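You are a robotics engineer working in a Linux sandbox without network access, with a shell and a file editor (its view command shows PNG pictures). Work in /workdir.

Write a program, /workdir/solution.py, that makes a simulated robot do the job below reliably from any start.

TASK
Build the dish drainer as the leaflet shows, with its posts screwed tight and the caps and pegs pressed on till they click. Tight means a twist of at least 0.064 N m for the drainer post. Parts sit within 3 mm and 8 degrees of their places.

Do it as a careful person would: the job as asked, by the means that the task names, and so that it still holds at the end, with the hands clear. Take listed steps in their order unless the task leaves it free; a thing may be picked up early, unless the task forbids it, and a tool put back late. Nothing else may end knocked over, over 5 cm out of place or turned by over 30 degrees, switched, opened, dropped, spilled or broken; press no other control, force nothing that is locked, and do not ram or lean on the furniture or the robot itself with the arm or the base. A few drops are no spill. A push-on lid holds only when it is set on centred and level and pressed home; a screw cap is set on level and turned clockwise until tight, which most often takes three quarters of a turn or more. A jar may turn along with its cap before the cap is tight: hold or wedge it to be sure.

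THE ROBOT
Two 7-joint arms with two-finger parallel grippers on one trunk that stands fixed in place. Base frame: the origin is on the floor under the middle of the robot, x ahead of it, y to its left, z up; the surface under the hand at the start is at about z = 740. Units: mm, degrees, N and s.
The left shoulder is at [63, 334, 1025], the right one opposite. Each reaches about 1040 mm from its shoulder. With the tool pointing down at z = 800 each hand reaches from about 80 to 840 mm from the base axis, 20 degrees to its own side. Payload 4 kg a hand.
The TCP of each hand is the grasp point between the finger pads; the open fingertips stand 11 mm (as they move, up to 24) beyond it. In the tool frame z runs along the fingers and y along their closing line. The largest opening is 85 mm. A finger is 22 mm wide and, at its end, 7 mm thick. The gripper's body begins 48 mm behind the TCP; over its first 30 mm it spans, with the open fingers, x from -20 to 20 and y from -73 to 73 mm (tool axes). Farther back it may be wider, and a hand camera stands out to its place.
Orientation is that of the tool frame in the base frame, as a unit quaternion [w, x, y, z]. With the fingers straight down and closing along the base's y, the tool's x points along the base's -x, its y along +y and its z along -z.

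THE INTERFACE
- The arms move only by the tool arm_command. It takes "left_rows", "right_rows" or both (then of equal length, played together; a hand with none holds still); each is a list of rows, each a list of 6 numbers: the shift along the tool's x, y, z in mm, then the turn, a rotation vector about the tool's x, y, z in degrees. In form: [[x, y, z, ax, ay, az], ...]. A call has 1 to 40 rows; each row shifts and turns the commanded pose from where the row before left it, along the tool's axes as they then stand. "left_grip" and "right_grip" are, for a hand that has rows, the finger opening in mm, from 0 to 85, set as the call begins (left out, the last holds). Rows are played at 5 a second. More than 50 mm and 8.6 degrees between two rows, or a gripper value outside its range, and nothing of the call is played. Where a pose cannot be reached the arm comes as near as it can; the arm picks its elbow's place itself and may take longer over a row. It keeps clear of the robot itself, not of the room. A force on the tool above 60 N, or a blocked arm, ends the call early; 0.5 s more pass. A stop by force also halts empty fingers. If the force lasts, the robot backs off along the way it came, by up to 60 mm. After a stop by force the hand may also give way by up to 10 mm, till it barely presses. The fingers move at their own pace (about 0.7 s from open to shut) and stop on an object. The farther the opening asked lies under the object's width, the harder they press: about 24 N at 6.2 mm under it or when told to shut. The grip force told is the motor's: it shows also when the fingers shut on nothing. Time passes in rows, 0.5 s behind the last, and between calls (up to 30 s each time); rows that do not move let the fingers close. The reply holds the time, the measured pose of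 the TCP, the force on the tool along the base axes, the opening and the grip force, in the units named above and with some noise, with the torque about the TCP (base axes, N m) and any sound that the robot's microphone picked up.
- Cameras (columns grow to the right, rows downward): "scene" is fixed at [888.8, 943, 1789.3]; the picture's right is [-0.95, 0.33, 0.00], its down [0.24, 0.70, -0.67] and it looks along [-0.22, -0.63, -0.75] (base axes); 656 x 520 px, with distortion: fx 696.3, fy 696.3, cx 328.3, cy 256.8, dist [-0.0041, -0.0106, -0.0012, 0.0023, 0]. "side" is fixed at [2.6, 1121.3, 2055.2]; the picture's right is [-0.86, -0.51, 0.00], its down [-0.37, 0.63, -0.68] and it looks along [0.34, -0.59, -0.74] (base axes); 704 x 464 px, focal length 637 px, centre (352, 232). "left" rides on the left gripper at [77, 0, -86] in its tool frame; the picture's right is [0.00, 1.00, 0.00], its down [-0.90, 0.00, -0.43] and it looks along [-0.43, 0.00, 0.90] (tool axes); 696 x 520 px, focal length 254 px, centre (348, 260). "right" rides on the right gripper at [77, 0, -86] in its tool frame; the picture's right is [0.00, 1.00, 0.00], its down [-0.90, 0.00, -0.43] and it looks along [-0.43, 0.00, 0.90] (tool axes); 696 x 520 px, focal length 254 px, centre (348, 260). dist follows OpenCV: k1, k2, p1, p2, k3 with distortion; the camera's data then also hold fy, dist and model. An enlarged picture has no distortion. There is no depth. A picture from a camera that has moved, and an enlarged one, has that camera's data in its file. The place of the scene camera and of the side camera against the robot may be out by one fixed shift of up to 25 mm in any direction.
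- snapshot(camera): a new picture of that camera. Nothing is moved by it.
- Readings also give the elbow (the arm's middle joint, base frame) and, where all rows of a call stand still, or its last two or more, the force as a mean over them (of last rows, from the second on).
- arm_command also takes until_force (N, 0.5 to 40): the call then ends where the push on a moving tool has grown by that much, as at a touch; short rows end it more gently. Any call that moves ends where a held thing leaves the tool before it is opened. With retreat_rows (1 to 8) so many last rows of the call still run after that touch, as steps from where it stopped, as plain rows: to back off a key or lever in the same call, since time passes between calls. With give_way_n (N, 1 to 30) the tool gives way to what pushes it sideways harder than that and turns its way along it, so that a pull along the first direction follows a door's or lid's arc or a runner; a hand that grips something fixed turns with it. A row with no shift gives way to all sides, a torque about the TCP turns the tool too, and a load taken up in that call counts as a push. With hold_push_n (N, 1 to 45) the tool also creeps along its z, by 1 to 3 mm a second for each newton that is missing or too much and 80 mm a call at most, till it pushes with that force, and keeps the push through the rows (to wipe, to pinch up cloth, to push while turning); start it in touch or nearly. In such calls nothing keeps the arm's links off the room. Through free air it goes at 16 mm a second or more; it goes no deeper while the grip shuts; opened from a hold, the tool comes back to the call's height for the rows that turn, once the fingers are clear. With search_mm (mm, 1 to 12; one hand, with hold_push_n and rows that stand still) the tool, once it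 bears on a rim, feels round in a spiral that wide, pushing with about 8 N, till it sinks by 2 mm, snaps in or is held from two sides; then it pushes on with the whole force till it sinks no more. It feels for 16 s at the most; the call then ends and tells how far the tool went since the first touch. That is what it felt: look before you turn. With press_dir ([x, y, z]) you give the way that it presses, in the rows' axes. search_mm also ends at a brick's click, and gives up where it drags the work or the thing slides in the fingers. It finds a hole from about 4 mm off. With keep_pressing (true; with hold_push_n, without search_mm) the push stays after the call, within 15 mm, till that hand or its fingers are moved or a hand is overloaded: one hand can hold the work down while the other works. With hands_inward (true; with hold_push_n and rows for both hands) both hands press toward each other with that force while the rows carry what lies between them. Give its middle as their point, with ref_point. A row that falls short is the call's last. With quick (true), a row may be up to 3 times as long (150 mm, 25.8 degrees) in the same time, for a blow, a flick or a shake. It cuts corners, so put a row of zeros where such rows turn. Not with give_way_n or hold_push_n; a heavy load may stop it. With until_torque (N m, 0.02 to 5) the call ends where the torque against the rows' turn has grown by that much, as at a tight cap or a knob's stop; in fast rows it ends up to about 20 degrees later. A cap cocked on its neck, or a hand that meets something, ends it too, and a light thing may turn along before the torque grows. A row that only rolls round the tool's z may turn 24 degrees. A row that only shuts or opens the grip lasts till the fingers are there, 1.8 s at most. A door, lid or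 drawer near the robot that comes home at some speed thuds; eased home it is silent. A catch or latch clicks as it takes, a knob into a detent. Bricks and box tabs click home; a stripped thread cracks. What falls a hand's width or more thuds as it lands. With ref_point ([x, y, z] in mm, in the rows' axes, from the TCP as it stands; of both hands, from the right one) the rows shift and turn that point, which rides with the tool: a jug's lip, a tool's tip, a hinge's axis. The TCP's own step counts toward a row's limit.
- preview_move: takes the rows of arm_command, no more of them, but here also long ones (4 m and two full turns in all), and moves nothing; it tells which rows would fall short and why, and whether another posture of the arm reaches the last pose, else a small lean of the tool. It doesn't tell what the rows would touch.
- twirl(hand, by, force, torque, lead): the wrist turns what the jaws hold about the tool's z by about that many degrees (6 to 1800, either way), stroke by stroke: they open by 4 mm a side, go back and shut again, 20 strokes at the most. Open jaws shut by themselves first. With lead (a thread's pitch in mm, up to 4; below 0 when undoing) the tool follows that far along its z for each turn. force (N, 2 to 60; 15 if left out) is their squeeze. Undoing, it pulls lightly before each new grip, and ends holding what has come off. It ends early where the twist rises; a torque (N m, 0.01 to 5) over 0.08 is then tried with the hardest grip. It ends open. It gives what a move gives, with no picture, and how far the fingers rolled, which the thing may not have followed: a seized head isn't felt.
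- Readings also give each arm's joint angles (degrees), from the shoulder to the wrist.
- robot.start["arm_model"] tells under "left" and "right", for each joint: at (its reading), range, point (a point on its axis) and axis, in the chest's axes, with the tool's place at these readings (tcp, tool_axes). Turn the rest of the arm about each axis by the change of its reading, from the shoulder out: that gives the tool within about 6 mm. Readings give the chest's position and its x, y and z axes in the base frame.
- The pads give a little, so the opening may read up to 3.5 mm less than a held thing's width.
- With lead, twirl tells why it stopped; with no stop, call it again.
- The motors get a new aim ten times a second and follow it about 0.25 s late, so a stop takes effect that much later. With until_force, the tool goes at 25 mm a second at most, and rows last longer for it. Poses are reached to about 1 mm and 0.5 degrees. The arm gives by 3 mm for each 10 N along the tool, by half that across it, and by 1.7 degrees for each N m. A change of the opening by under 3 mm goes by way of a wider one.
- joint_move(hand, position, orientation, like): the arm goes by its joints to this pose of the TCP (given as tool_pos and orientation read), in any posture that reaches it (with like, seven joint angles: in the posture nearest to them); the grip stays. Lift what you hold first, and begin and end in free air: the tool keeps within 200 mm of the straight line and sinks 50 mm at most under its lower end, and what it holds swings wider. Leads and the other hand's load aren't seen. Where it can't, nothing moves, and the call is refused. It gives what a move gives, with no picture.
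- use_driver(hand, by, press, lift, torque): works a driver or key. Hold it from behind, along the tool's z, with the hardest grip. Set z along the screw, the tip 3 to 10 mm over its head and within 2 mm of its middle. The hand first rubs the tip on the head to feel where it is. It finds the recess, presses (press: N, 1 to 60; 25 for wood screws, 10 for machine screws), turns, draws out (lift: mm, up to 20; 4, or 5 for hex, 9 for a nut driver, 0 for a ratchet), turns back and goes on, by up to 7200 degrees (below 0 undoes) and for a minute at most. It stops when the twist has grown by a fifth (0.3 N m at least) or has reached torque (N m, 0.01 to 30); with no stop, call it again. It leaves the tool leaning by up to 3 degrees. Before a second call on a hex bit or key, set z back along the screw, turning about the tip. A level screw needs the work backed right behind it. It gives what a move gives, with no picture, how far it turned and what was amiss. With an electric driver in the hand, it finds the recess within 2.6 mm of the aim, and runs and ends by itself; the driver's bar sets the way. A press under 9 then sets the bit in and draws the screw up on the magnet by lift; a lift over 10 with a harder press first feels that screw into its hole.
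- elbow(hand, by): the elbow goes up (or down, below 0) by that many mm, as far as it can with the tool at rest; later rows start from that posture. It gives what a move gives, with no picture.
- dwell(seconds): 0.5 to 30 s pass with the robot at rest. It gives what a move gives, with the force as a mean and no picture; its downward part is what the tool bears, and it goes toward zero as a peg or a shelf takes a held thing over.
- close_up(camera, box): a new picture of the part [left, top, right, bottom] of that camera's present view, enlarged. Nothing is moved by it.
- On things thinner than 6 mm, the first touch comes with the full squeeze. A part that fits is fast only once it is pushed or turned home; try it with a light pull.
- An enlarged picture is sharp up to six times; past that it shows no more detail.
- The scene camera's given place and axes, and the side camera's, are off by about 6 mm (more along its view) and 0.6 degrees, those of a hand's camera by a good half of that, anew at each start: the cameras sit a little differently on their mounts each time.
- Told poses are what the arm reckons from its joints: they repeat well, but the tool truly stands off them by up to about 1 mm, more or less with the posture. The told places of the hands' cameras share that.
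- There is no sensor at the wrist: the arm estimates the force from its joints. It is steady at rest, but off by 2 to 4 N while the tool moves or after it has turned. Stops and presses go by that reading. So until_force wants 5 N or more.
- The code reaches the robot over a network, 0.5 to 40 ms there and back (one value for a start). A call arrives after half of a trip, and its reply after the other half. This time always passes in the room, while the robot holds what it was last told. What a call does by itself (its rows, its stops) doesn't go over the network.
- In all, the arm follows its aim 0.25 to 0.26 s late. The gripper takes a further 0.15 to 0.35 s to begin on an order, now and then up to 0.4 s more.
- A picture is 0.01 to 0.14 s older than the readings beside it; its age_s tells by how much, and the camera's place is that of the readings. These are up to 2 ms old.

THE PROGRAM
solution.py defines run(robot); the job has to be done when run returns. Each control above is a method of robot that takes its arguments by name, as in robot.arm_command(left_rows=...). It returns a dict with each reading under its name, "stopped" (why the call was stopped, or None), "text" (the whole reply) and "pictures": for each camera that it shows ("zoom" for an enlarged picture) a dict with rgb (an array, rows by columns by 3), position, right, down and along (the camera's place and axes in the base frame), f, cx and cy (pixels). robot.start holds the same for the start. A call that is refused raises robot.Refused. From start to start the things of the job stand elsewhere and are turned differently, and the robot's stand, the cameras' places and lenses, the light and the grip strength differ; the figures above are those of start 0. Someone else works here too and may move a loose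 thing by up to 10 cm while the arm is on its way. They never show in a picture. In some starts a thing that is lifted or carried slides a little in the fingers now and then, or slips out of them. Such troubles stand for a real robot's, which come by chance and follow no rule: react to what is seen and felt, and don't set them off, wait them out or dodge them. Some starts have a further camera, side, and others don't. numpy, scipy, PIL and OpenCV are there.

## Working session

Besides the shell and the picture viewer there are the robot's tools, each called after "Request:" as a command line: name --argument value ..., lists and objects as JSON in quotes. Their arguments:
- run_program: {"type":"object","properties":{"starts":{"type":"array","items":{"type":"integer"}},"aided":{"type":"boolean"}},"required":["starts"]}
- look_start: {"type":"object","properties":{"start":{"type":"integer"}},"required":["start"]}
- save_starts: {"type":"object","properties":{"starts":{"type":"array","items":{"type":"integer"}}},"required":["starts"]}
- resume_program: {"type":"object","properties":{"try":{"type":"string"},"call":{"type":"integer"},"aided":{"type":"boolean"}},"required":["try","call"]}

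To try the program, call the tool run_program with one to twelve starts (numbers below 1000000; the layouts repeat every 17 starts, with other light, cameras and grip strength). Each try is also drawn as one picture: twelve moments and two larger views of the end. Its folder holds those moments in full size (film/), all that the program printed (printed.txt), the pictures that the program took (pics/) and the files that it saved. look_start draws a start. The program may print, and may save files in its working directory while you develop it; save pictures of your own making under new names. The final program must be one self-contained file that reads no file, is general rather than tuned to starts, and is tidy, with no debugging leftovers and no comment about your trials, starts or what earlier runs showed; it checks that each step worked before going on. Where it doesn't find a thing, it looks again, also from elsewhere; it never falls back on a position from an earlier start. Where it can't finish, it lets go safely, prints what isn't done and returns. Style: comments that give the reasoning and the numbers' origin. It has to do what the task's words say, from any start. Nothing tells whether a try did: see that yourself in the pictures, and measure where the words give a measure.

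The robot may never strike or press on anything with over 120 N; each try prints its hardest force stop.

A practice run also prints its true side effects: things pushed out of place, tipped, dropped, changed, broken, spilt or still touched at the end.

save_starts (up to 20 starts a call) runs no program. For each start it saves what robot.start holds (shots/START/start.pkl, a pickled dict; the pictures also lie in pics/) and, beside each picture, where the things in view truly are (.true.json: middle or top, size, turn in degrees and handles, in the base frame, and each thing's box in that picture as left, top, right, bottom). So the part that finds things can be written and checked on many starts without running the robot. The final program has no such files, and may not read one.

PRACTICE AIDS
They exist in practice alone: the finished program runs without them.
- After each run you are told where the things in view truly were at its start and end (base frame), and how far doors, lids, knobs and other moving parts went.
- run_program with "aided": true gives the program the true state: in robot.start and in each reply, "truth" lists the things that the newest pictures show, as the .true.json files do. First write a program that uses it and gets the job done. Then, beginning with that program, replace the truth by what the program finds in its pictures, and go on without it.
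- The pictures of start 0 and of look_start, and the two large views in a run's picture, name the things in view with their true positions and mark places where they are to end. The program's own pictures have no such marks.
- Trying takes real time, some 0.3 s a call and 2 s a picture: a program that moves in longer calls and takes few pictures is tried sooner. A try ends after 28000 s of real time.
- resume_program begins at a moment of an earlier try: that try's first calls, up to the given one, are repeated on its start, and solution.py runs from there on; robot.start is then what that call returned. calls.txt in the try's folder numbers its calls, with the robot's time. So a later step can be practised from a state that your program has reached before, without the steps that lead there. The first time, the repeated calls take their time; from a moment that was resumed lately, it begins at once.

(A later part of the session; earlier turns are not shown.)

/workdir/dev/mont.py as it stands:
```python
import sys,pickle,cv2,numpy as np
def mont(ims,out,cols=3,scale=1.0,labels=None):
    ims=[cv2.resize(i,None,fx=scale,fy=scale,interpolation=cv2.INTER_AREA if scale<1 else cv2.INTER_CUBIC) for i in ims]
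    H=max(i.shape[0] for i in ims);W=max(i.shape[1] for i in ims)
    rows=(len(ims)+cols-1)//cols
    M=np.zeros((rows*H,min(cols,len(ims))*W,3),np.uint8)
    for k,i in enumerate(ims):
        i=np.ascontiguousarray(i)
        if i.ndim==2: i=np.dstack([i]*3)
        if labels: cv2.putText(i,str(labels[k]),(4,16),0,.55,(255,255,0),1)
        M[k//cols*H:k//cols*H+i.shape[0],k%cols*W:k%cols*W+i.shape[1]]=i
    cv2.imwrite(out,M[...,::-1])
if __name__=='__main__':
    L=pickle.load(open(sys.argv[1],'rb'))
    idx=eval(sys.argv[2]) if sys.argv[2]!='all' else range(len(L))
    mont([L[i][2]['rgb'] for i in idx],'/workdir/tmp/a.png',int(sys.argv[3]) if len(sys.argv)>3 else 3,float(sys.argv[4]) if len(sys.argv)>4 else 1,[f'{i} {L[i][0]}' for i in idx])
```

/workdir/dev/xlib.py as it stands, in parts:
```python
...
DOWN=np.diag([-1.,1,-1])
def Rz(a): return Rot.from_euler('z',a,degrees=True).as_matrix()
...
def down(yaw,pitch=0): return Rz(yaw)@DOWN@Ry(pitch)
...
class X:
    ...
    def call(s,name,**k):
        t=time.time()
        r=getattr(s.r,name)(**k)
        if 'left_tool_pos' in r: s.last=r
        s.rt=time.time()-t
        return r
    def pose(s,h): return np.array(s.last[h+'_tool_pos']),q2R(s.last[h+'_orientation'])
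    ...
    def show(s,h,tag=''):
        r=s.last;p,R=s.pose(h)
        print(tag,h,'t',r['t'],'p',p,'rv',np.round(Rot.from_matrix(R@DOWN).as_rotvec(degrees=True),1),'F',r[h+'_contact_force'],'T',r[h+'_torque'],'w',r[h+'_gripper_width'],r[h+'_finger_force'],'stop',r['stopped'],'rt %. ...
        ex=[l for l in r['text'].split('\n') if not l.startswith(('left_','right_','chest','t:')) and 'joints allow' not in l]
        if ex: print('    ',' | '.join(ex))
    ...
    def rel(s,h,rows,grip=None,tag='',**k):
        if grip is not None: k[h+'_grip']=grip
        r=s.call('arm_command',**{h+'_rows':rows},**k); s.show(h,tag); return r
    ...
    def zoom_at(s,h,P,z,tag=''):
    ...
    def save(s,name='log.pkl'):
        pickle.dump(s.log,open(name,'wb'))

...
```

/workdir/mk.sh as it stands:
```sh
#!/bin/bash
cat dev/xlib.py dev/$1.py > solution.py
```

```bash
cd /workdir; cat >> dev/xlib.py <<'EOF'
def split(R):
    ax=np.cross([0,0,-1.],R[:,2]);n=np.linalg.norm(ax)
    tv=ax/n*np.arctan2(n,-R[2,2]) if n>1e-9 else np.zeros(3)
    M=Rot.from_rotvec(-tv).as_matrix()@R@DOWN
    return tv,np.degrees(np.arctan2(M[1,0],M[0,0]))
def go(s,h,p,R=None,grip=None,tag='',step=50,astep=8.5,quiet=False,still=0,quick=False,**k):
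    p0,R0=s.pose(h);p=np.array(p,float);R=R0 if R is None else R
    sg=1 if h=='left' else -1
    t0,y0=split(R0);t1,y1=split(R)
    head=lambda p,R:np.degrees(np.arctan2(*((p-309.5*R[:,2])[:2]-[60,330*sg])[::-1]))
    q7=s.last[h+'_joint angles'][6]*sg
    a0=(y0-head(p0,R0))%360
    a0+=360*np.round((180-q7-a0)/360)
    a1=(y1-head(p,R))%360
    if np.linalg.norm(Rot.from_matrix(R0.T@R).as_rotvec(degrees=True))<25: dy=(y1-y0+180)%360-180
    else: dy=a1-a0+head(p,R)-head(p0,R0)
    if quick: step*=2;astep*=2;k['quick']=True
    n=int(max(1,np.ceil(np.linalg.norm(p-p0)/step),np.ceil(np.hypot(dy,np.degrees(np.linalg.norm(t1-t0)))/astep*1.02)))
    rows=[];Rp=R0
    for i in range(1,n+1):
        Rn=Rot.from_rotvec(t0+(t1-t0)*i/n).as_matrix()@down(y0+dy*i/n)
        rows.append([*map(float,Rp.T@(p-p0)/n),*map(float,Rot.from_matrix(Rp.T@Rn).as_rotvec(degrees=True))]);Rp=Rn
    rows+=[[0]*6]*still
    if grip is not None: k[h+'_grip']=grip
    t=s.last['t']
    while rows:
        r=s.call('arm_command',**{h+'_rows':rows[:40]},**k); rows=rows[40:]
        if r['stopped']: break
    if not quiet: s.show(h,tag+' n%d dt%.1f err%s'%(n,r['t']-t,s.pose(h)[0]-p))
    return r
X.go=go
EOF
cat > dev/e3.py <<'EOF'
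def run(robot):
    x=X(robot);x.cams=robot.start['pictures'];h='left'
    c=x.cams['scene']['position'];P=np.array([430,-250,960.]);v=P+[0,0,70]-c;v/=np.linalg.norm(v)
    z=np.array([0,0,-1.])+v*v[2];z/=np.linalg.norm(z)
    for tag,R in(('side',np.c_[np.cross(v,z),v,z]),('front',np.c_[-v,np.cross(z,-v),z])):
        x.go('right',P,R,quick=True,grip=85 if tag=='side' else 20,still=2);x.zoom_at('scene',P-R[:,2]*110,1.7,tag)
    x.go('right',[400,-450,1000],down(180),quick=True)
    x.go(h,[505,206,920],down(180),grip=30,quick=True)
    print(list(robot.snapshot(camera='left')))
    x.zoom_at(h,[505,206,800],2.5,'hover')
    x.go(h,[505,206,838]);x.rel(h,[[0]*6],grip=0,tag='shut')
    x.zoom_at(h,[505,206,800],2,'held')
    x.go(h,[505,206,870],step=15,tag='lift',still=2)
    x.go(h,[505,206,950],tag='lift',still=2)
    x.zoom_at(h,[505,206,900],2,'air')
    B=np.array([524.4,-17.3,0]);H=B+Rz(-92.73)@[-76+62,0,0];R=down(180-2.73)
    x.go(h,H+[0,0,950],R)
    x.go(h,H+[0,0,767+90+6],R,still=2)
    x.go(h,H+[0,0,767+90+6],R,still=2)
    x.zoom_at(h,H+[0,0,780],2.5,'over')
    x.zoom_at('scene',H+[0,0,800],5,'over')
    for k in range(7):
        r=x.go(h,H+[0,0,767+90+2-4*k],R,step=2,until_force=8,still=2,tag='in')
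        if r['stopped']: break
    x.zoom_at(h,H+[0,0,780],2.5,'in')
    x.rel(h,[[0]*6]*8,hold_push_n=15,tag='push')
    x.rel(h,[[0]*6],grip=22,tag='open')
    x.go(h,H+[0,0,940],R)
    x.zoom_at('scene',H+[0,0,800],5,'done')
    # post
    x.go(h,[625,207,930],down(90),grip=35)
    x.zoom_at(h,[625,207,820],2.5,'phover')
    x.go(h,[625,207,858]);x.rel(h,[[0]*6],grip=0,tag='shut')
    x.go(h,[625,207,880],step=10,tag='lift',still=2)
    x.go(h,[625,207,960],tag='lift',still=2)
    x.zoom_at(h,[625,207,900],2,'pair')
    S=B+Rz(-92.73)@[43,-88,0]
    x.go(h,S+[0,0,960],down(90))
    x.go(h,S+[0,0,767+110+8],down(90),still=2);x.go(h,S+[0,0,767+110+8],down(90),still=2)
    x.zoom_at(h,S+[0,0,770],5,'pover')
    x.zoom_at('scene',S+[0,0,770],6,'pover')
    for k in range(7):
        r=x.go(h,S+[0,0,767+110+2-4*k],down(90),step=2,until_force=8,still=2,tag='in')
        if r['stopped']: break
    x.zoom_at('scene',S+[0,0,770],6,'pin')
    x.save()
EOF
./mk.sh e3
```

```text
(no output)
```

Request:
run_program --starts '[11]'

```text
start 11: the program ran to its end; ended at 53 s after 47 calls; force stops 0; side effects: dr post3 is still touched; picture: runs/005_start11/film.png
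truly, at the start (base frame, mm): drainer base middle [524.0, -18.0, 753.0], turned -93.0 degrees; plate hoop middle [505.0, 374.0, 789.0], turned -90.0 degrees; plate hoop middle [505.0, 332.0, 789.0], turned -90.0 degrees; plate hoop middle [505.0, 290.0, 789.0], turned -90.0 degrees; plate hoop middle [505.0, 248.0, 789.0], turned -90.0 degrees; plate hoop middle [505.0, 206.0, 789.0], turned -90.0 degrees; drainer shelf middle [489.0, -287.0, 767.0], turned -85.0 degrees; cutlery cup middle [762.0, -353.0, 783.0], turned -12.0 degrees; drainer post middle [625.0, 372.0, 812.0], turned -90.0 degrees; ball cap middle [331.0, 98.0, 751.0], turned 135.0 degrees; drainer post middle [625.0, 317.0, 812.0], turned -90.0 degrees; ball cap middle [582.0, 194.0, 759.0], turned 176.0 degrees; drainer post middle [625.0, 262.0, 812.0], turned -90.0 degrees; ball cap middle [386.0, 352.0, 759.0], turned 146.0 degrees; drainer post middle [625.0, 207.0, 812.0], turned -90.0 degrees; ball cap middle [371.0, -61.0, 751.0], turned 92.0 degrees
truly, at the end (base frame, mm): drainer base middle [524.0, -18.0, 753.0], turned -93.0 degrees; plate hoop middle [505.0, 374.0, 789.0], turned -90.0 degrees; plate hoop middle [505.0, 332.0, 789.0], turned -90.0 degrees; plate hoop middle [505.0, 290.0, 789.0], turned -90.0 degrees; plate hoop middle [505.0, 248.0, 789.0], turned -90.0 degrees; plate hoop middle [525.0, -6.0, 793.0], turned -93.0 degrees; drainer shelf middle [489.0, -287.0, 767.0], turned -85.0 degrees; cutlery cup middle [762.0, -353.0, 783.0], turned -12.0 degrees; drainer post middle [625.0, 372.0, 812.0], turned -90.0 degrees; ball cap middle [331.0, 98.0, 751.0], turned 135.0 degrees; drainer post middle [625.0, 317.0, 812.0], turned -90.0 degrees; ball cap middle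 [582.0, 194.0, 759.0], turned 176.0 degrees; drainer post middle [625.0, 262.0, 812.0], turned -90.0 degrees; ball cap middle [386.0, 352.0, 759.0], turned 146.0 degrees; drainer post middle [435.0, -57.0, 831.0], turned -90.0 degrees; ball cap middle [371.0, -61.0, 751.0], turned 92.0 degrees
pose now lies on the row's line, as far along as the tool got
push left t 33.7 p [524.5  -4.7 841.9] rv [ -0.5   0.2 177.2] F [-6.8, -0.6, 14.5] T [0.28, 0.04, 0.02] w 5.8 37.3 stop None rt 3.9
open left t 35.2 p [524.5  -4.5 842. ] rv [ -0.5   0.2 177.4] F [0.8, -0.7, 0.3] T [0.23, 0.08, -0.1] w 22.0 0.1 stop None rt 2.6
 n2 dt0.9 err[ 1.33  1.12 -8.2 ] left t 36.1 p [526.4  -2.2 931.8] rv [  0.   -0.4 177.4] F [2.7, 0.8, -1.1] T [-0.13, 0.21, -0.19] w 22.0 0.1 stop None rt 2.6
 n11 dt2.8 err[-0.2 -0.7 -0.9] left t 38.9 p [624.8 206.3 929.1] rv [ 0.1  0.1 89.7] F [2.0, -2.2, -0.1] T [0.44, 0.07, -0.07] w 34.9 0.0 stop None rt 3.3
 n2 dt0.9 err[ 0.3  0.9 -0.6] left t 39.8 p [625.3 207.9 857.4] rv [ 0.3  0.1 89.9] F [1.7, 0.2, -1.7] T [-0.03, -0.06, 0.05] w 34.9 0.1 stop None rt 1.3
shut left t 41.1 p [625.2 207.7 857.6] rv [ 0.3  0.  89.9] F [2.0, -0.1, -2.2] T [0.02, -0.01, 0.1] w 14.0 40.0 stop None rt 1.8
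lift n3 dt1.5 err[-0.1  0.5  0.3] left t 42.6 p [624.9 207.5 880.3] rv [ 0.3  0.  89.9] F [1.1, -1.4, -2.0] T [0.13, 0.06, -0.28] w 14.0 39.8 stop None rt 4.3
lift n2 dt1.4 err[-0.1 -0.2  0.2] left t 44.0 p [624.9 206.8 960.2] rv [ 0.3  0.  89.9] F [3.1, -2.2, -0.9] T [0.28, 0.3, 0.15] w 14.0 39.7 stop None rt 2.1
 n7 dt1.9 err[0.35 0.06 1.4 ] left t 45.9 p [434.8 -56.  961.4] rv [ 0.1  0.4 90. ] F [1.2, 0.9, -1.9] T [-0.1, -0.01, -0.19] w 14.0 40.0 stop None rt 3.8
 n2 dt1.3 err[ 0.45 -0.44  0.1 ] left t 47.2 p [434.9 -56.5 885.1] rv [-0.4 -0.1 90. ] F [1.2, -0.8, -0.9] T [0.03, 0.2, -0.09] w 14.0 40.0 stop None rt 2.3
 n1 dt1.1 err[-0.15  0.16 -0.2 ] left t 48.3 p [434.3 -55.9 884.8] rv [ 0.1  0.  90. ] F [1.2, -1.6, -0.5] T [0.14, 0.12, -0.23] w 14.0 40.1 stop None rt 2.5
in n3 dt1.6 err[ 0.05 -0.04  0.6 ] left t 49.9 p [434.5 -56.1 879.6] rv [ 0.1  0.  90. ] F [1.1, 1.4, -0.2] T [-0.23, 0.09, 0.02] w 14.0 39.9 stop None rt 2.1
in n3 dt1.5 err[0.15 0.16 1.7 ] left t 51.4 p [434.6 -55.9 876.7] rv [-0.1  0.  90. ] F [-2.0, 0.9, 4.1] T [0.16, -0.01, -0.06] w 14.0 39.7 stop None rt 2.0
in n3 dt1.4 err[ 0.35 -1.34  5.7 ] left t 52.8 p [434.8 -57.4 876.7] rv [ 0.  0. 90.] F [0.1, 0.2, 0.1] T [0.06, 0.14, 0.09] w 14.0 40.1 stop stopped in row 5 (left hand): the force on the tool changed by as much as was asked; the commanded pose now lies on the row's line, as far along as the tool got rt 2.6
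     stopped in row 5 (left hand): the force on the tool changed by as much as was asked; the commanded pose now lies on the row's line, as far along as the tool got
```

```bash
cd /workdir; cat runs/005_start11/printed.txt | cut -c1-220 | head -40; tail -3 runs/005_start11/calls.txt; python3 dev/mont.py runs/005_start11/log.pkl all 5 0.6
```

```text
 n4 dt1.8 err[0.1 0.  0.1] right t 1.8 p [ 430.1 -250.   960.1] rv [-32.1  11.  -37. ] F [-1.2, 1.4, 0.1] T [-0.34, -0.2, 0.08] w 85.3 0.0 stop None rt 2.3
 n17 dt5.0 err[ 0.   0.5 -0.5] right t 6.8 p [ 430.  -249.5  959.5] rv [-15.1  31.   50.2] F [-1.2, -0.5, 0.0] T [-0.12, -0.14, 0.09] w 19.4 0.1 stop None rt 6.8
 n8 dt3.0 err[ 1.4 -0.8  0.9] right t 9.8 p [ 401.4 -450.8 1000.9] rv [  -0.4   -0.2 -179.7] F [-3.6, 0.2, 0.3] T [-0.18, -0.58, -0.07] w 19.4 0.0 stop None rt 4.2
 n11 dt3.0 err[-0.1 -0.2 -0.7] left t 12.8 p [504.9 205.8 919.3] rv [   0.4   -0.  -179.9] F [0.7, 1.3, -0.9] T [-0.06, 0.45, -0.23] w 29.5 0.0 stop None rt 5.1
['stopped', 'text', 'taken', 'pictures']
 n2 dt1.0 err[-0.9  1.   0.1] left t 13.8 p [504.1 207.  838.1] rv [  0.   0. 180.] F [0.4, -1.1, 0.3] T [0.3, 0.47, -0.44] w 29.5 0.1 stop None rt 1.3
shut left t 15.1 p [504.2 207.  838.1] rv [   0.2   -0.  -180. ] F [0.3, -0.4, 0.4] T [0.26, 0.45, -0.38] w 5.8 37.3 stop None rt 2.7
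lift n3 dt1.5 err[ 0.2 -0.3  0.6] left t 16.6 p [505.2 205.7 870.6] rv [ -0.2   0.  179.9] F [1.1, 0.5, -3.5] T [0.11, 0.42, -0.47] w 5.8 37.7 stop None rt 3.6
lift n2 dt1.3 err[-0.2  0.2  0.3] left t 17.9 p [504.8 206.2 950.3] rv [   0.2   -0.  -180. ] F [-0.1, 1.3, 0.2] T [-0.07, 0.22, -0.43] w 5.8 37.1 stop None rt 2.1
 n5 dt1.6 err[ 0.33 -0.38 -1.2 ] left t 19.5 p [525.4  -3.7 948.8] rv [ -0.2  -0.2 177.1] F [0.5, 0.0, -0.5] T [0.17, 0.51, -0.22] w 5.8 37.1 stop None rt 2.1
 n2 dt1.3 err[-0.17 -0.28  0.6 ] left t 20.8 p [524.9  -3.6 863.6] rv [  0.2   0.  177.1] F [0.8, -0.3, -0.5] T [0.18, 0.49, -0.3] w 5.8 37.9 stop None rt 1.8
 n1 dt1.1 err[ 0.13 -0.28 -0.4 ] left t 21.9 p [525.2  -3.6 862.6] rv [  0.4   0.  177.6] F [1.4, -0.4, -0.3] T [0.16, 0.57, -0.21] w 5.8 37.4 stop None rt 1.1
in n2 dt1.4 err[-0.57  0.32  0.3 ] left t 23.3 p [524.5  -3.  859.3] rv [  0.4   0.  177.1] F [-0.2, -0.9, 0.0] T [0.21, -0.07, 0.05] w 5.8 38.1 stop None rt 1.9
in n3 dt1.5 err[-0.07  0.02  1.5 ] left t 24.8 p [525.   -3.3 856.5] rv [ -0.2   0.5 177.1] F [-1.8, 1.0, 2.5] T [-0.05, 0.01, -0.01] w 5.8 37.0 stop None rt 3.6
in n3 dt1.5 err[ 0.03 -0.28 -1.4 ] left t 26.3 p [525.1  -3.6 849.6] rv [  0.4  -0.2 177.6] F [-3.7, 0.1, 1.1] T [-0.06, 0.0, 0.07] w 5.8 37.3 stop None rt 3.1
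in n2 dt1.3 err[-0.47 -0.08 -0.1 ] left t 27.6 p [524.6  -3.4 846.9] rv [ -0.4  -0.4 177.1] F [-3.8, 1.1, -0.4] T [-0.02, 0.03, 0.03] w 5.8 37.6 stop None rt 2.0
in n2 dt1.3 err[ 0.33 -0.28 -0.2 ] left t 28.9 p [525.4  -3.6 842.8] rv [  0.2   0.  177.1] F [-1.6, 0.7, -0.9] T [-0.1, 0.31, -0.05] w 5.8 37.8 stop None rt 2.7
in n2 dt1.3 err[ 0.03 -0.08  3.4 ] left t 30.2 p [525.1  -3.4 842.4] rv [ -0.4   0.4 177.1] F [-2.1, 0.2, 4.2] T [0.0, 0.04, -0.06] w 5.8 37.5 stop None rt 3.3
in n4 dt1.4 err[-0.17 -0.08  7.3 ] left t 31.6 p [524.9  -3.4 842.3] rv [ -0.4   0.7 177.1] F [-1.7, -0.9, 0.1] T [0.16, 0.12, -0.09] w 5.8 38.0 stop stopped in row 4 (left hand): the force on the tool changed by as much
     stopped in row 4 (left hand): the force on the tool changed by as much as was asked; the commanded pose now lies on the row's line, as far along as the tool got
push left t 33.7 p [524.5  -4.7 841.9] rv [ -0.5   0.2 177.2] F [-6.8, -0.6, 14.5] T [0.28, 0.04, 0.02] w 5.8 37.3 stop None rt 3.9
open left t 35.2 p [524.5  -4.5 842. ] rv [ -0.5   0.2 177.4] F [0.8, -0.7, 0.3] T [0.23, 0.08, -0.1] w 22.0 0.1 stop None rt 2.6
 n2 dt0.9 err[ 1.33  1.12 -8.2 ] left t 36.1 p [526.4  -2.2 931.8] rv [  0.   -0.4 177.4] F [2.7, 0.8, -1.1] T [-0.13, 0.21, -0.19] w 22.0 0.1 stop None rt 2.6
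 n11 dt2.8 err[-0.2 -0.7 -0.9] left t 38.9 p [624.8 206.3 929.1] rv [ 0.1  0.1 89.7] F [2.0, -2.2, -0.1] T [0.44, 0.07, -0.07] w 34.9 0.0 stop None rt 3.3
 n2 dt0.9 err[ 0.3  0.9 -0.6] left t 39.8 p [625.3 207.9 857.4] rv [ 0.3  0.1 89.9] F [1.7, 0.2, -1.7] T [-0.03, -0.06, 0.05] w 34.9 0.1 stop None rt 1.3
shut left t 41.1 p [625.2 207.7 857.6] rv [ 0.3  0.  89.9] F [2.0, -0.1, -2.2] T [0.02, -0.01, 0.1] w 14.0 40.0 stop None rt 1.8
lift n3 dt1.5 err[-0.1  0.5  0.3] left t 42.6 p [624.9 207.5 880.3] rv [ 0.3  0.  89.9] F [1.1, -1.4, -2.0] T [0.13, 0.06, -0.28] w 14.0 39.8 stop None rt 4.3
lift n2 dt1.4 err[-0.1 -0.2  0.2] left t 44.0 p [624.9 206.8 960.2] rv [ 0.3  0.  89.9] F [3.1, -2.2, -0.9] T [0.28, 0.3, 0.15] w 14.0 39.7 stop None rt 2.1
 n7 dt1.9 err[0.35 0.06 1.4 ] left t 45.9 p [434.8 -56.  961.4] rv [ 0.1  0.4 90. ] F [1.2, 0.9, -1.9] T [-0.1, -0.01, -0.19] w 14.0 40.0 stop None rt 3.8
 n2 dt1.3 err[ 0.45 -0.44  0.1 ] left t 47.2 p [434.9 -56.5 885.1] rv [-0.4 -0.1 90. ] F [1.2, -0.8, -0.9] T [0.03, 0.2, -0.09] w 14.0 40.0 stop None rt 2.3
 n1 dt1.1 err[-0.15  0.16 -0.2 ] left t 48.3 p [434.3 -55.9 884.8] rv [ 0.1  0.  90. ] F [1.2, -1.6, -0.5] T [0.14, 0.12, -0.23] w 14.0 40.1 stop None rt 2.5
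in n3 dt1.6 err[ 0.05 -0.04  0.6 ] left t 49.9 p [434.5 -56.1 879.6] rv [ 0.1  0.  90. ] F [1.1, 1.4, -0.2] T [-0.23, 0.09, 0.02] w 14.0 39.9 stop None rt 2.1
in n3 dt1.5 err[0.15 0.16 1.7 ] left t 51.4 p [434.6 -55.9 876.7] rv [-0.1  0.  90. ] F [-2.0, 0.9, 4.1] T [0.16, -0.01, -0.06] w 14.0 39.7 stop None rt 2.0
in n3 dt1.4 err[ 0.35 -1.34  5.7 ] left t 52.8 p [434.8 -57.4 876.7] rv [ 0.  0. 90.] F [0.1, 0.2, 0.1] T [0.06, 0.14, 0.09] w 14.0 40.1 stop stopped in row 5 (left hand): the force on the tool changed by as much as was 
     stopped in row 5 (left hand): the force on the tool changed by as much as was asked; the commanded pose now lies on the row's line, as far along as the tool got
45 51.4 s arm_command
46 52.8 s arm_command
47 52.8 s close_up
```

View /workdir/tmp/a.png

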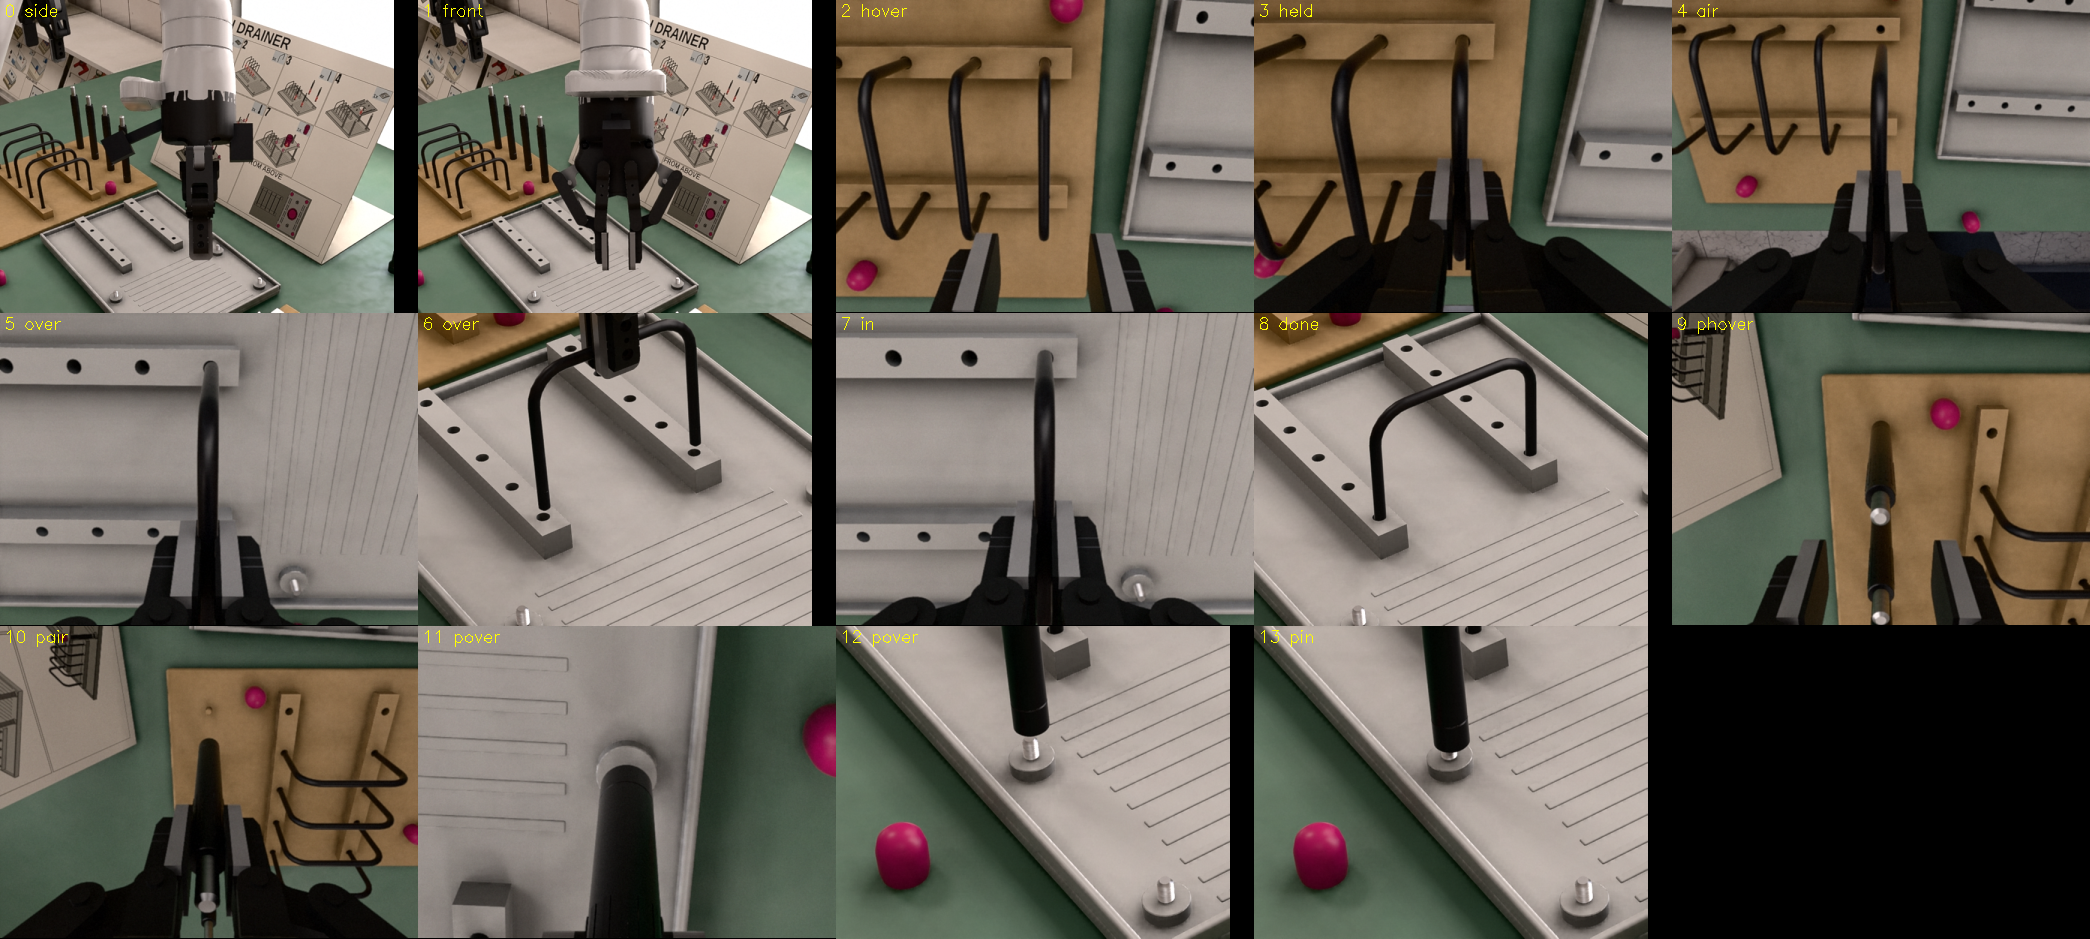

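```bash
cd /workdir; cat > dev/e4.py <<'EOF'
def run(robot):
    x=X(robot);h='left'
    x.cams={'scene':pickle.load(open('/workdir/shots/11/start.pkl','rb'))['pictures']['scene']}
    B=np.array([524.4,-17.3,0]);S=B+Rz(-92.73)@[43,-88,0]
    x.rel(h,[[0]*6]*5,hold_push_n=6,tag='push')
    x.rel(h,[[0]*6],grip=30,tag='open')
    x.zoom_at('scene',S+[0,0,820],5,'released')
    for k in range(4):
        r=x.call('twirl',hand=h,by=1080,force=20,torque=0.12,lead=1.0);x.show(h,'twirl');print(r['left_joint angles'])
        x.zoom_at('scene',S+[0,0,770],6,'tw')
        if r['stopped']: break
    x.rel(h,[[0]*6],grip=35,tag='open')
    x.rel(h,[[0,0,-40,0,0,0]]*2,tag='up')
    for k in range(3): x.rel(h,[[0]*6],tag='still')
    for d in (.3,.3,.3,-.3,-.3,-.3,1,1,-1,-1): x.rel(h,[[d,0,0,0,0,0]],tag='x%g'%d)
    for d in (10,-10,10,-10): x.rel(h,[[0,0,d,0,0,0]],tag='z%g'%d)
    for d in (50,-50,50,-50): x.rel(h,[[0,d,0,0,0,0]],tag='y%g'%d);x.rel(h,[[0]*6],tag='still')
    x.save()
EOF
./mk.sh e4
```

```text
(no output)
```

Request:
resume_program --try "005_start11" --call 46

```text
start 11: the program ran to its end; ended at 79 s after 32 calls; force stops 0; side effects: none; picture: runs/006_start11/film.png
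truly, at the start (base frame, mm): drainer base middle [524.0, -18.0, 753.0], turned -93.0 degrees; plate hoop middle [505.0, 374.0, 789.0], turned -90.0 degrees; plate hoop middle [505.0, 332.0, 789.0], turned -90.0 degrees; plate hoop middle [505.0, 290.0, 789.0], turned -90.0 degrees; plate hoop middle [505.0, 248.0, 789.0], turned -90.0 degrees; plate hoop middle [505.0, 206.0, 789.0], turned -90.0 degrees; drainer shelf middle [489.0, -287.0, 767.0], turned -85.0 degrees; cutlery cup middle [762.0, -353.0, 783.0], turned -12.0 degrees; drainer post middle [625.0, 372.0, 812.0], turned -90.0 degrees; ball cap middle [331.0, 98.0, 751.0], turned 135.0 degrees; drainer post middle [625.0, 317.0, 812.0], turned -90.0 degrees; ball cap middle [582.0, 194.0, 759.0], turned 176.0 degrees; drainer post middle [625.0, 262.0, 812.0], turned -90.0 degrees; ball cap middle [386.0, 352.0, 759.0], turned 146.0 degrees; drainer post middle [625.0, 207.0, 812.0], turned -90.0 degrees; ball cap middle [371.0, -61.0, 751.0], turned 92.0 degrees
truly, at the end (base frame, mm): drainer base middle [524.0, -18.0, 753.0], turned -93.0 degrees; plate hoop middle [505.0, 374.0, 789.0], turned -90.0 degrees; plate hoop middle [505.0, 332.0, 789.0], turned -90.0 degrees; plate hoop middle [505.0, 290.0, 789.0], turned -90.0 degrees; plate hoop middle [505.0, 248.0, 789.0], turned -90.0 degrees; plate hoop middle [525.0, -6.0, 793.0], turned -93.0 degrees; drainer shelf middle [489.0, -287.0, 767.0], turned -85.0 degrees; cutlery cup middle [762.0, -353.0, 783.0], turned -12.0 degrees; drainer post middle [625.0, 372.0, 812.0], turned -90.0 degrees; ball cap middle [331.0, 98.0, 751.0], turned 135.0 degrees; drainer post middle [625.0, 317.0, 812.0], turned -90.0 degrees; ball cap middle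 [582.0, 194.0, 759.0], turned 176.0 degrees; drainer post middle [625.0, 262.0, 812.0], turned -90.0 degrees; ball cap middle [386.0, 352.0, 759.0], turned 146.0 degrees; drainer post middle [441.0, -128.0, 763.0], turned -85.0 degrees; ball cap middle [371.0, -61.0, 751.0], turned 92.0 degrees
 [ 0.  0. 90.] F [0.4, -2.0, -1.8] T [0.26, 0.06, 0.23] w 34.9 0.1 stop None rt 0.7
x-0.3 left t 65.7 p [435.  -58.4 956.4] rv [ 0.  0. 90.] F [0.4, -2.1, -2.0] T [0.25, 0.07, 0.22] w 34.9 0.1 stop None rt 0.7
x-0.3 left t 66.5 p [435.7 -58.  956.5] rv [ 0.  0. 90.] F [-0.3, -1.6, -2.2] T [0.22, -0.06, 0.2] w 34.9 0.1 stop None rt 0.9
x-0.3 left t 67.2 p [435.6 -57.9 956.5] rv [ 0.  0. 90.] F [0.0, -2.0, -1.9] T [0.24, -0.04, 0.2] w 34.9 0.1 stop None rt 0.9
x1 left t 67.9 p [434.9 -58.5 956.3] rv [ 0.  0. 90.] F [-1.1, -1.0, -1.9] T [0.16, -0.17, 0.25] w 34.9 0.1 stop None rt 1.0
x1 left t 68.6 p [435.3 -60.  956.3] rv [ 0.  0. 90.] F [-1.3, -0.5, -1.4] T [0.02, -0.15, 0.21] w 34.9 0.0 stop None rt 0.8
x-1 left t 69.3 p [435.1 -58.2 956.5] rv [ 0.  0. 90.] F [-1.4, -1.0, -1.8] T [0.14, -0.21, 0.23] w 34.9 0.0 stop None rt 0.7
x-1 left t 70.0 p [435.3 -56.9 956.3] rv [ 0.  0. 90.] F [-1.5, -2.1, -1.6] T [0.29, -0.29, 0.29] w 34.9 0.1 stop None rt 1.7
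z10 left t 70.7 p [435.3 -57.3 946.1] rv [ 0.  0. 90.] F [-0.2, -0.5, 0.5] T [0.01, -0.07, 0.39] w 34.9 0.1 stop None rt 1.0
z-10 left t 71.5 p [434.8 -57.4 956.2] rv [-0.1  0.1 90. ] F [-0.5, -1.5, -1.5] T [0.18, -0.16, 0.2] w 34.9 0.0 stop None rt 0.8
z10 left t 72.2 p [435.3 -57.2 946.7] rv [ 0.  0. 90.] F [-0.5, -1.5, 0.6] T [0.13, -0.18, 0.24] w 34.9 0.0 stop None rt 0.9
z-10 left t 72.9 p [434.5 -57.2 956.2] rv [-0.1  0.1 90. ] F [-0.6, -1.9, -1.8] T [0.3, -0.11, 0.23] w 34.9 0.0 stop None rt 1.0
y50 left t 73.6 p [384.9 -57.9 956.4] rv [-0.4  0.  90. ] F [2.1, -2.0, -0.8] T [0.25, 0.18, 0.25] w 34.9 0.0 stop None rt 1.1
still left t 74.3 p [385.4 -58.  956.1] rv [-0.1 -0.1 90. ] F [2.5, -1.7, -0.5] T [0.14, 0.27, 0.17] w 34.9 0.0 stop None rt 0.9
y-50 left t 75.0 p [434.8 -57.4 956. ] rv [ 0.   0.1 90. ] F [-0.3, -1.1, -0.7] T [0.08, -0.12, 0.26] w 34.9 0.1 stop None rt 0.7
still left t 75.7 p [434.6 -57.4 955.9] rv [ 0.  0. 90.] F [-0.2, -1.6, -0.9] T [0.19, -0.06, 0.29] w 34.9 0.1 stop None rt 1.7
y50 left t 76.5 p [385.4 -56.8 957.1] rv [-0.3  0.  90. ] F [-0.7, -2.1, -0.2] T [0.45, -0.13, 0.0] w 34.9 0.1 stop None rt 1.0
still left t 77.2 p [385.5 -57.2 956.7] rv [ 0.  0. 90.] F [-1.5, -3.0, -0.2] T [0.48, -0.24, 0.08] w 34.9 0.0 stop None rt 0.9
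y-50 left t 77.9 p [435.2 -56.6 956.6] rv [ 0.1  0.  90. ] F [-1.1, -0.5, -1.0] T [-0.07, -0.25, 0.23] w 34.9 0.0 stop None rt 0.9
still left t 78.6 p [434.9 -56.8 956.6] rv [ 0.  0. 90.] F [-0.9, -1.0, -1.3] T [0.1, -0.2, 0.16] w 34.9 0.1 stop None rt 0.8
```

```bash
cd /workdir; cat runs/006_start11/printed.txt | cut -c1-420 | head -16; python3 - <<'EOF'
import sys;sys.path.insert(0,'dev')
from mont import *
A=pickle.load(open('runs/005_start11/log.pkl','rb'));B=pickle.load(open('runs/006_start11/log.pkl','rb'))
mont([A[12][2]['rgb'],A[13][2]['rgb']]+[b[2]['rgb'] for b in B][:2],'tmp/a.png',4,.75)
EOF
```

```text
push left t 54.3 p [434.9 -57.6 876.4] rv [ 0.  0. 90.] F [-0.8, 1.1, 4.6] T [0.14, 0.22, 0.1] w 14.0 40.3 stop None rt 3.0
open left t 55.9 p [434.8 -57.5 876.4] rv [ 0.  0. 90.] F [0.3, 0.3, -0.7] T [-0.01, 0.13, 0.15] w 30.2 0.0 stop None rt 2.9
twirl left t 58.5 p [434.8 -57.4 876.4] rv [ 0.  0. 90.] F [0.5, 0.1, -0.7] T [0.03, 0.14, 0.17] w 0.0 32.2 stop the jaws are shut, and hold nothing rt 2.9
     fingers rolled: 0.0 | strokes: 0 | stopped: the jaws are shut, and hold nothing
[76.8, 51.0, 60.3, 82.7, -45.1, 72.4, 77.9]
open left t 59.8 p [434.8 -57.5 876.4] rv [ 0.  0. 90.] F [0.7, 0.0, -0.7] T [0.05, 0.17, 0.18] w 34.9 0.0 stop None rt 1.5
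up left t 60.8 p [434.8 -57.1 957.4] rv [-0.1  0.  90. ] F [0.6, -2.6, -1.8] T [0.28, 0.01, 0.32] w 34.9 0.1 stop None rt 1.2
still left t 61.5 p [435.  -57.  956.5] rv [ 0.  0. 90.] F [0.5, -1.9, -1.0] T [0.18, -0.04, 0.29] w 34.9 0.0 stop None rt 0.8
still left t 62.2 p [434.9 -57.1 956.4] rv [ 0.  0. 90.] F [0.2, -2.0, -1.1] T [0.18, -0.07, 0.32] w 34.9 0.1 stop None rt 0.8
still left t 62.9 p [434.9 -57.1 956.5] rv [ 0.  0. 90.] F [0.3, -2.1, -1.3] T [0.19, -0.05, 0.32] w 34.9 0.2 stop None rt 0.8
x0.3 left t 63.6 p [434.9 -57.1 956.5] rv [ 0.  0. 90.] F [0.2, -2.0, -1.4] T [0.18, -0.04, 0.33] w 34.9 0.2 stop None rt 0.7
x0.3 left t 64.3 p [435.1 -58.3 956.3] rv [ 0.  0. 90.] F [0.3, -2.0, -1.9] T [0.26, 0.05, 0.24] w 34.9 0.0 stop None rt 1.6
x0.3 left t 65.0 p [435.1 -58.3 956.4] rv [ 0.  0. 90.] F [0.4, -2.0, -1.8] T [0.26, 0.06, 0.23] w 34.9 0.1 stop None rt 0.7
x-0.3 left t 65.7 p [435.  -58.4 956.4] rv [ 0.  0. 90.] F [0.4, -2.1, -2.0] T [0.25, 0.07, 0.22] w 34.9 0.1 stop None rt 0.7
x-0.3 left t 66.5 p [435.7 -58.  956.5] rv [ 0.  0. 90.] F [-0.3, -1.6, -2.2] T [0.22, -0.06, 0.2] w 34.9 0.1 stop None rt 0.9
x-0.3 left t 67.2 p [435.6 -57.9 956.5] rv [ 0.  0. 90.] F [0.0, -2.0, -1.9] T [0.24, -0.04, 0.2] w 34.9 0.1 stop None rt 0.9
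```

View /workdir/tmp/a.png

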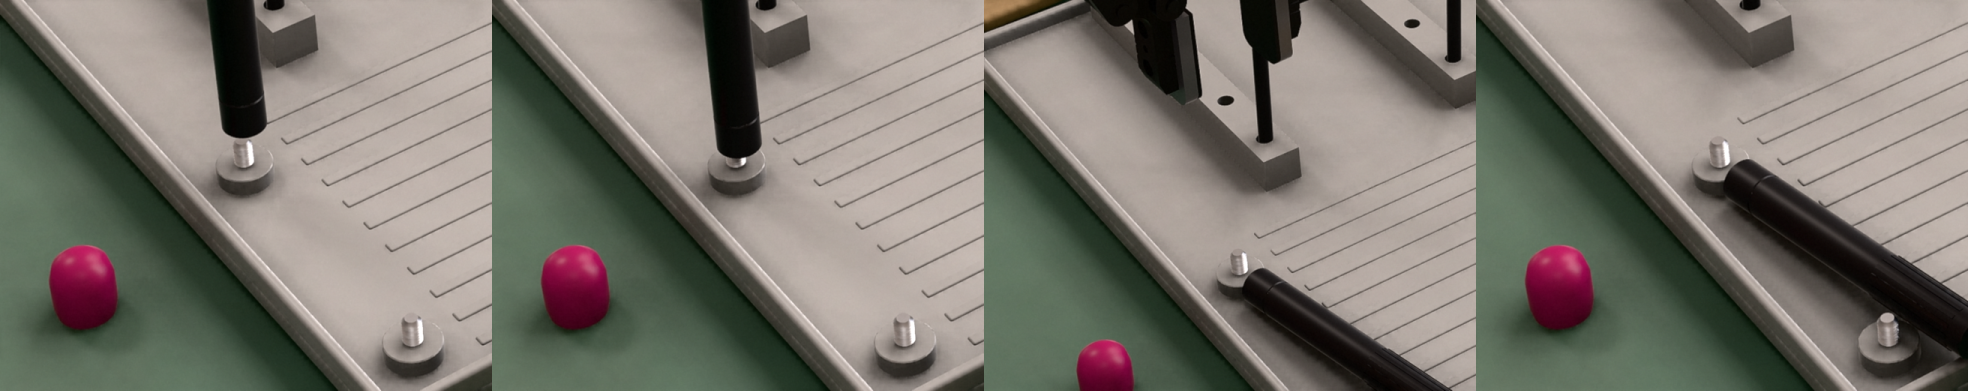

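```bash
cd /workdir; cat > dev/e4.py <<'EOF'
def run(robot):
    x=X(robot);h='left'
    x.cams={'scene':pickle.load(open('/workdir/shots/11/start.pkl','rb'))['pictures']['scene']}
    B=np.array([524.4,-17.3,0]);S=B+Rz(-92.73)@[43,-88,0]
    x.rel(h,[[0]*6]*5,hold_push_n=8,search_mm=3,tag='search')
    x.zoom_at('scene',S+[0,0,770],6,'s');x.zoom_at(h,S+[0,0,770],6,'s')
    for k in range(4):
        x.rel(h,[[0,0,0,0,0,12]]*3,hold_push_n=6,tag='roll');print(x.last['left_joint angles'])
        if x.last['left_joint angles'][6]>160: break
    x.zoom_at('scene',S+[0,0,770],6,'s')
    x.rel(h,[[0,0,-1,0,0,0]]*3+[[0]*6]*2,until_force=6,tag='pull')
    x.rel(h,[[0]*6]*5,hold_push_n=4,tag='push')
    for k in range(3):
        r=x.call('twirl',hand=h,by=1080,force=20,torque=0.12,lead=1.0);x.show(h,'twirl');print(r['left_joint angles'])
        x.zoom_at('scene',S+[0,0,770],6,'tw')
        if r['stopped']: break
    x.rel(h,[[0]*6],grip=35,tag='open')
    x.rel(h,[[0,0,-40,0,0,0]]*2,tag='up')
    x.save()
EOF
./mk.sh e4
```

```text
(no output)
```

Request:
resume_program --try "005_start11" --call 46

```text
start 11: the program ran to its end; ended at 165 s after 15 calls; force stops 0; side effects: none; picture: runs/007_start11/film.png
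truly, at the start (base frame, mm): drainer base middle [524.0, -18.0, 753.0], turned -93.0 degrees; plate hoop middle [505.0, 374.0, 789.0], turned -90.0 degrees; plate hoop middle [505.0, 332.0, 789.0], turned -90.0 degrees; plate hoop middle [505.0, 290.0, 789.0], turned -90.0 degrees; plate hoop middle [505.0, 248.0, 789.0], turned -90.0 degrees; plate hoop middle [505.0, 206.0, 789.0], turned -90.0 degrees; drainer shelf middle [489.0, -287.0, 767.0], turned -85.0 degrees; cutlery cup middle [762.0, -353.0, 783.0], turned -12.0 degrees; drainer post middle [625.0, 372.0, 812.0], turned -90.0 degrees; ball cap middle [331.0, 98.0, 751.0], turned 135.0 degrees; drainer post middle [625.0, 317.0, 812.0], turned -90.0 degrees; ball cap middle [582.0, 194.0, 759.0], turned 176.0 degrees; drainer post middle [625.0, 262.0, 812.0], turned -90.0 degrees; ball cap middle [386.0, 352.0, 759.0], turned 146.0 degrees; drainer post middle [625.0, 207.0, 812.0], turned -90.0 degrees; ball cap middle [371.0, -61.0, 751.0], turned 92.0 degrees
truly, at the end (base frame, mm): drainer base middle [526.0, -18.0, 753.0], turned -93.0 degrees; plate hoop middle [505.0, 374.0, 789.0], turned -90.0 degrees; plate hoop middle [505.0, 332.0, 789.0], turned -90.0 degrees; plate hoop middle [505.0, 290.0, 789.0], turned -90.0 degrees; plate hoop middle [505.0, 248.0, 789.0], turned -90.0 degrees; plate hoop middle [526.0, -6.0, 793.0], turned -93.0 degrees; drainer shelf middle [489.0, -287.0, 767.0], turned -85.0 degrees; cutlery cup middle [762.0, -353.0, 783.0], turned -12.0 degrees; drainer post middle [625.0, 372.0, 812.0], turned -90.0 degrees; ball cap middle [331.0, 98.0, 751.0], turned 135.0 degrees; drainer post middle [625.0, 317.0, 812.0], turned -90.0 degrees; ball cap middle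 [582.0, 194.0, 759.0], turned 176.0 degrees; drainer post middle [625.0, 262.0, 812.0], turned -90.0 degrees; ball cap middle [386.0, 352.0, 759.0], turned 146.0 degrees; drainer post middle [436.0, -54.0, 822.0], turned -87.0 degrees; ball cap middle [371.0, -61.0, 751.0], turned 92.0 degrees
search left t 61.7 p [436.3 -53.5 870.2] rv [-0.1  0.6 89.8] F [-0.8, -2.4, 0.0] T [0.14, -0.05, 0.29] w 14.0 39.9 stop stopped in row 5 (left hand): it sank and bears again, or is held from two sides; the commanded pose is now the measured one rt 18.2
     the left tool went since the first touch: [1.4, 3.8, -6.4] | stopped in row 5 (left hand): it sank and bears again, or is held from two sides; the commanded pose is now the measured one
roll left t 63.2 p [436.4 -53.7 870.1] rv [-0.1  0.5 54. ] F [-3.9, -0.2, 7.2] T [0.06, -0.18, 0.4] w 14.0 40.1 stop None rt 2.8
[71.2, 46.9, 48.1, 83.1, -36.9, 66.6, 108.8]
roll left t 64.6 p [436.4 -53.7 870. ] rv [-0.2  0.5 17.8] F [-2.3, -0.5, 6.7] T [0.25, -0.14, 0.27] w 14.0 40.3 stop None rt 3.0
[66.0, 43.8, 37.2, 82.8, -28.6, 63.0, 138.9]
roll left t 66.1 p [436.4 -53.8 869.9] rv [ -0.2   0.3 -18.2] F [-1.7, -1.8, 5.2] T [0.18, -0.38, 0.38] w 14.0 39.3 stop None rt 3.2
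[60.0, 41.7, 26.0, 82.6, -20.1, 60.4, 168.4]
pull left t 67.6 p [436.4 -53.7 869.9] rv [ -0.2   0.2 -18.1] F [-0.8, 0.1, 0.4] T [-0.03, -0.12, 0.02] w 14.0 40.0 stop None rt 2.5
push left t 69.1 p [436.4 -53.8 869.9] rv [ -0.2   0.2 -18.1] F [-1.9, 0.7, 4.0] T [0.0, -0.15, 0.02] w 14.0 39.4 stop None rt 3.5
twirl left t 140.8 p [435.9 -53.6 867.1] rv [  0.1   0.5 -58.2] F [0.7, 0.9, 2.9] T [-0.1, 0.0, 0.23] w 20.5 0.0 stop None rt 143.7
     fingers rolled: 940.0 | strokes: 6
[19.1, 51.6, -51.9, 80.4, 41.4, 68.5, 162.3]
twirl left t 163.1 p [435.7 -54.4 867.5] rv [ 0.1  0.  86.8] F [0.1, 1.5, -1.4] T [0.06, 0.21, -0.25] w 21.6 0.1 stop the twist at the wrist rose to the torque asked for rt 33.9
     fingers rolled: 21.0 | strokes: 2 | stopped: the twist at the wrist rose to the torque asked for
[35.7, 41.9, -17.2, 81.4, 13.4, 58.8, 37.5]
open left t 164.2 p [435.7 -54.4 867.5] rv [ 0.1  0.  86.8] F [0.0, 1.4, -1.7] T [0.08, 0.21, -0.25] w 35.6 0.2 stop None rt 1.3
up left t 165.3 p [436.5 -54.4 948.5] rv [ 0.1 -0.1 86.8] F [-0.5, 0.1, -0.3] T [0.18, 0.28, -0.16] w 35.6 0.0 stop None rt 1.0
```

```bash
cd /workdir; cat > dev/e4.py <<'EOF'
def run(robot):
    x=X(robot);h='left'
    x.cams={'scene':pickle.load(open('/workdir/shots/11/start.pkl','rb'))['pictures']['scene']}
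    B=np.array([524.4,-17.3,0]);S=B+Rz(-92.73)@[40,-88,0]
    x.rel(h,[[0,0,-8,0,0,0]],tag='up')
    R=down(285)
    x.go(h,S+[0,0,882],R,still=1);print(x.last['left_joint angles'])
    x.rel(h,[[0,0,5,0,0,0]]*3,until_force=6,tag='down')
    x.rel(h,[[0]*6]*2,hold_push_n=6,tag='push')
    if x.last['left_tool_pos'][2]>873: x.rel(h,[[0]*6]*2,hold_push_n=8,search_mm=3,tag='search')
    for k in range(3):
        x.rel(h,[[0,0,20/360,0,0,20]]*15,tag='roll',until_torque=0.15);print(x.last['left_joint angles'])
        x.rel(h,[[0]*6],grip=24,tag='open')
        x.rel(h,[[0,0,0,0,0,-50]]*6,tag='back',quick=True) if k==1 else x.rel(h,[[0,0,0,0,0,-23.076]]*13,tag='back')
        print(x.last['left_joint angles'])
        x.rel(h,[[0]*6],grip=4,tag='shut')
    for k in range(22):
        x.rel(h,[[0,0,5/360,0,0,5]]*2,tag='r%d'%k,until_torque=0.15)
        if x.last['stopped']: break
    x.zoom_at('scene',S+[0,0,770],6,'tw')
    for k in range(8):
        x.rel(h,[[0,0,0,0,0,3]],tag='more%d'%k)
    x.rel(h,[[0]*6],grip=35,tag='open')
    x.rel(h,[[0,0,-40,0,0,0]]*2,tag='up')
    x.save()
EOF
./mk.sh e4
```

```text
(no output)
```

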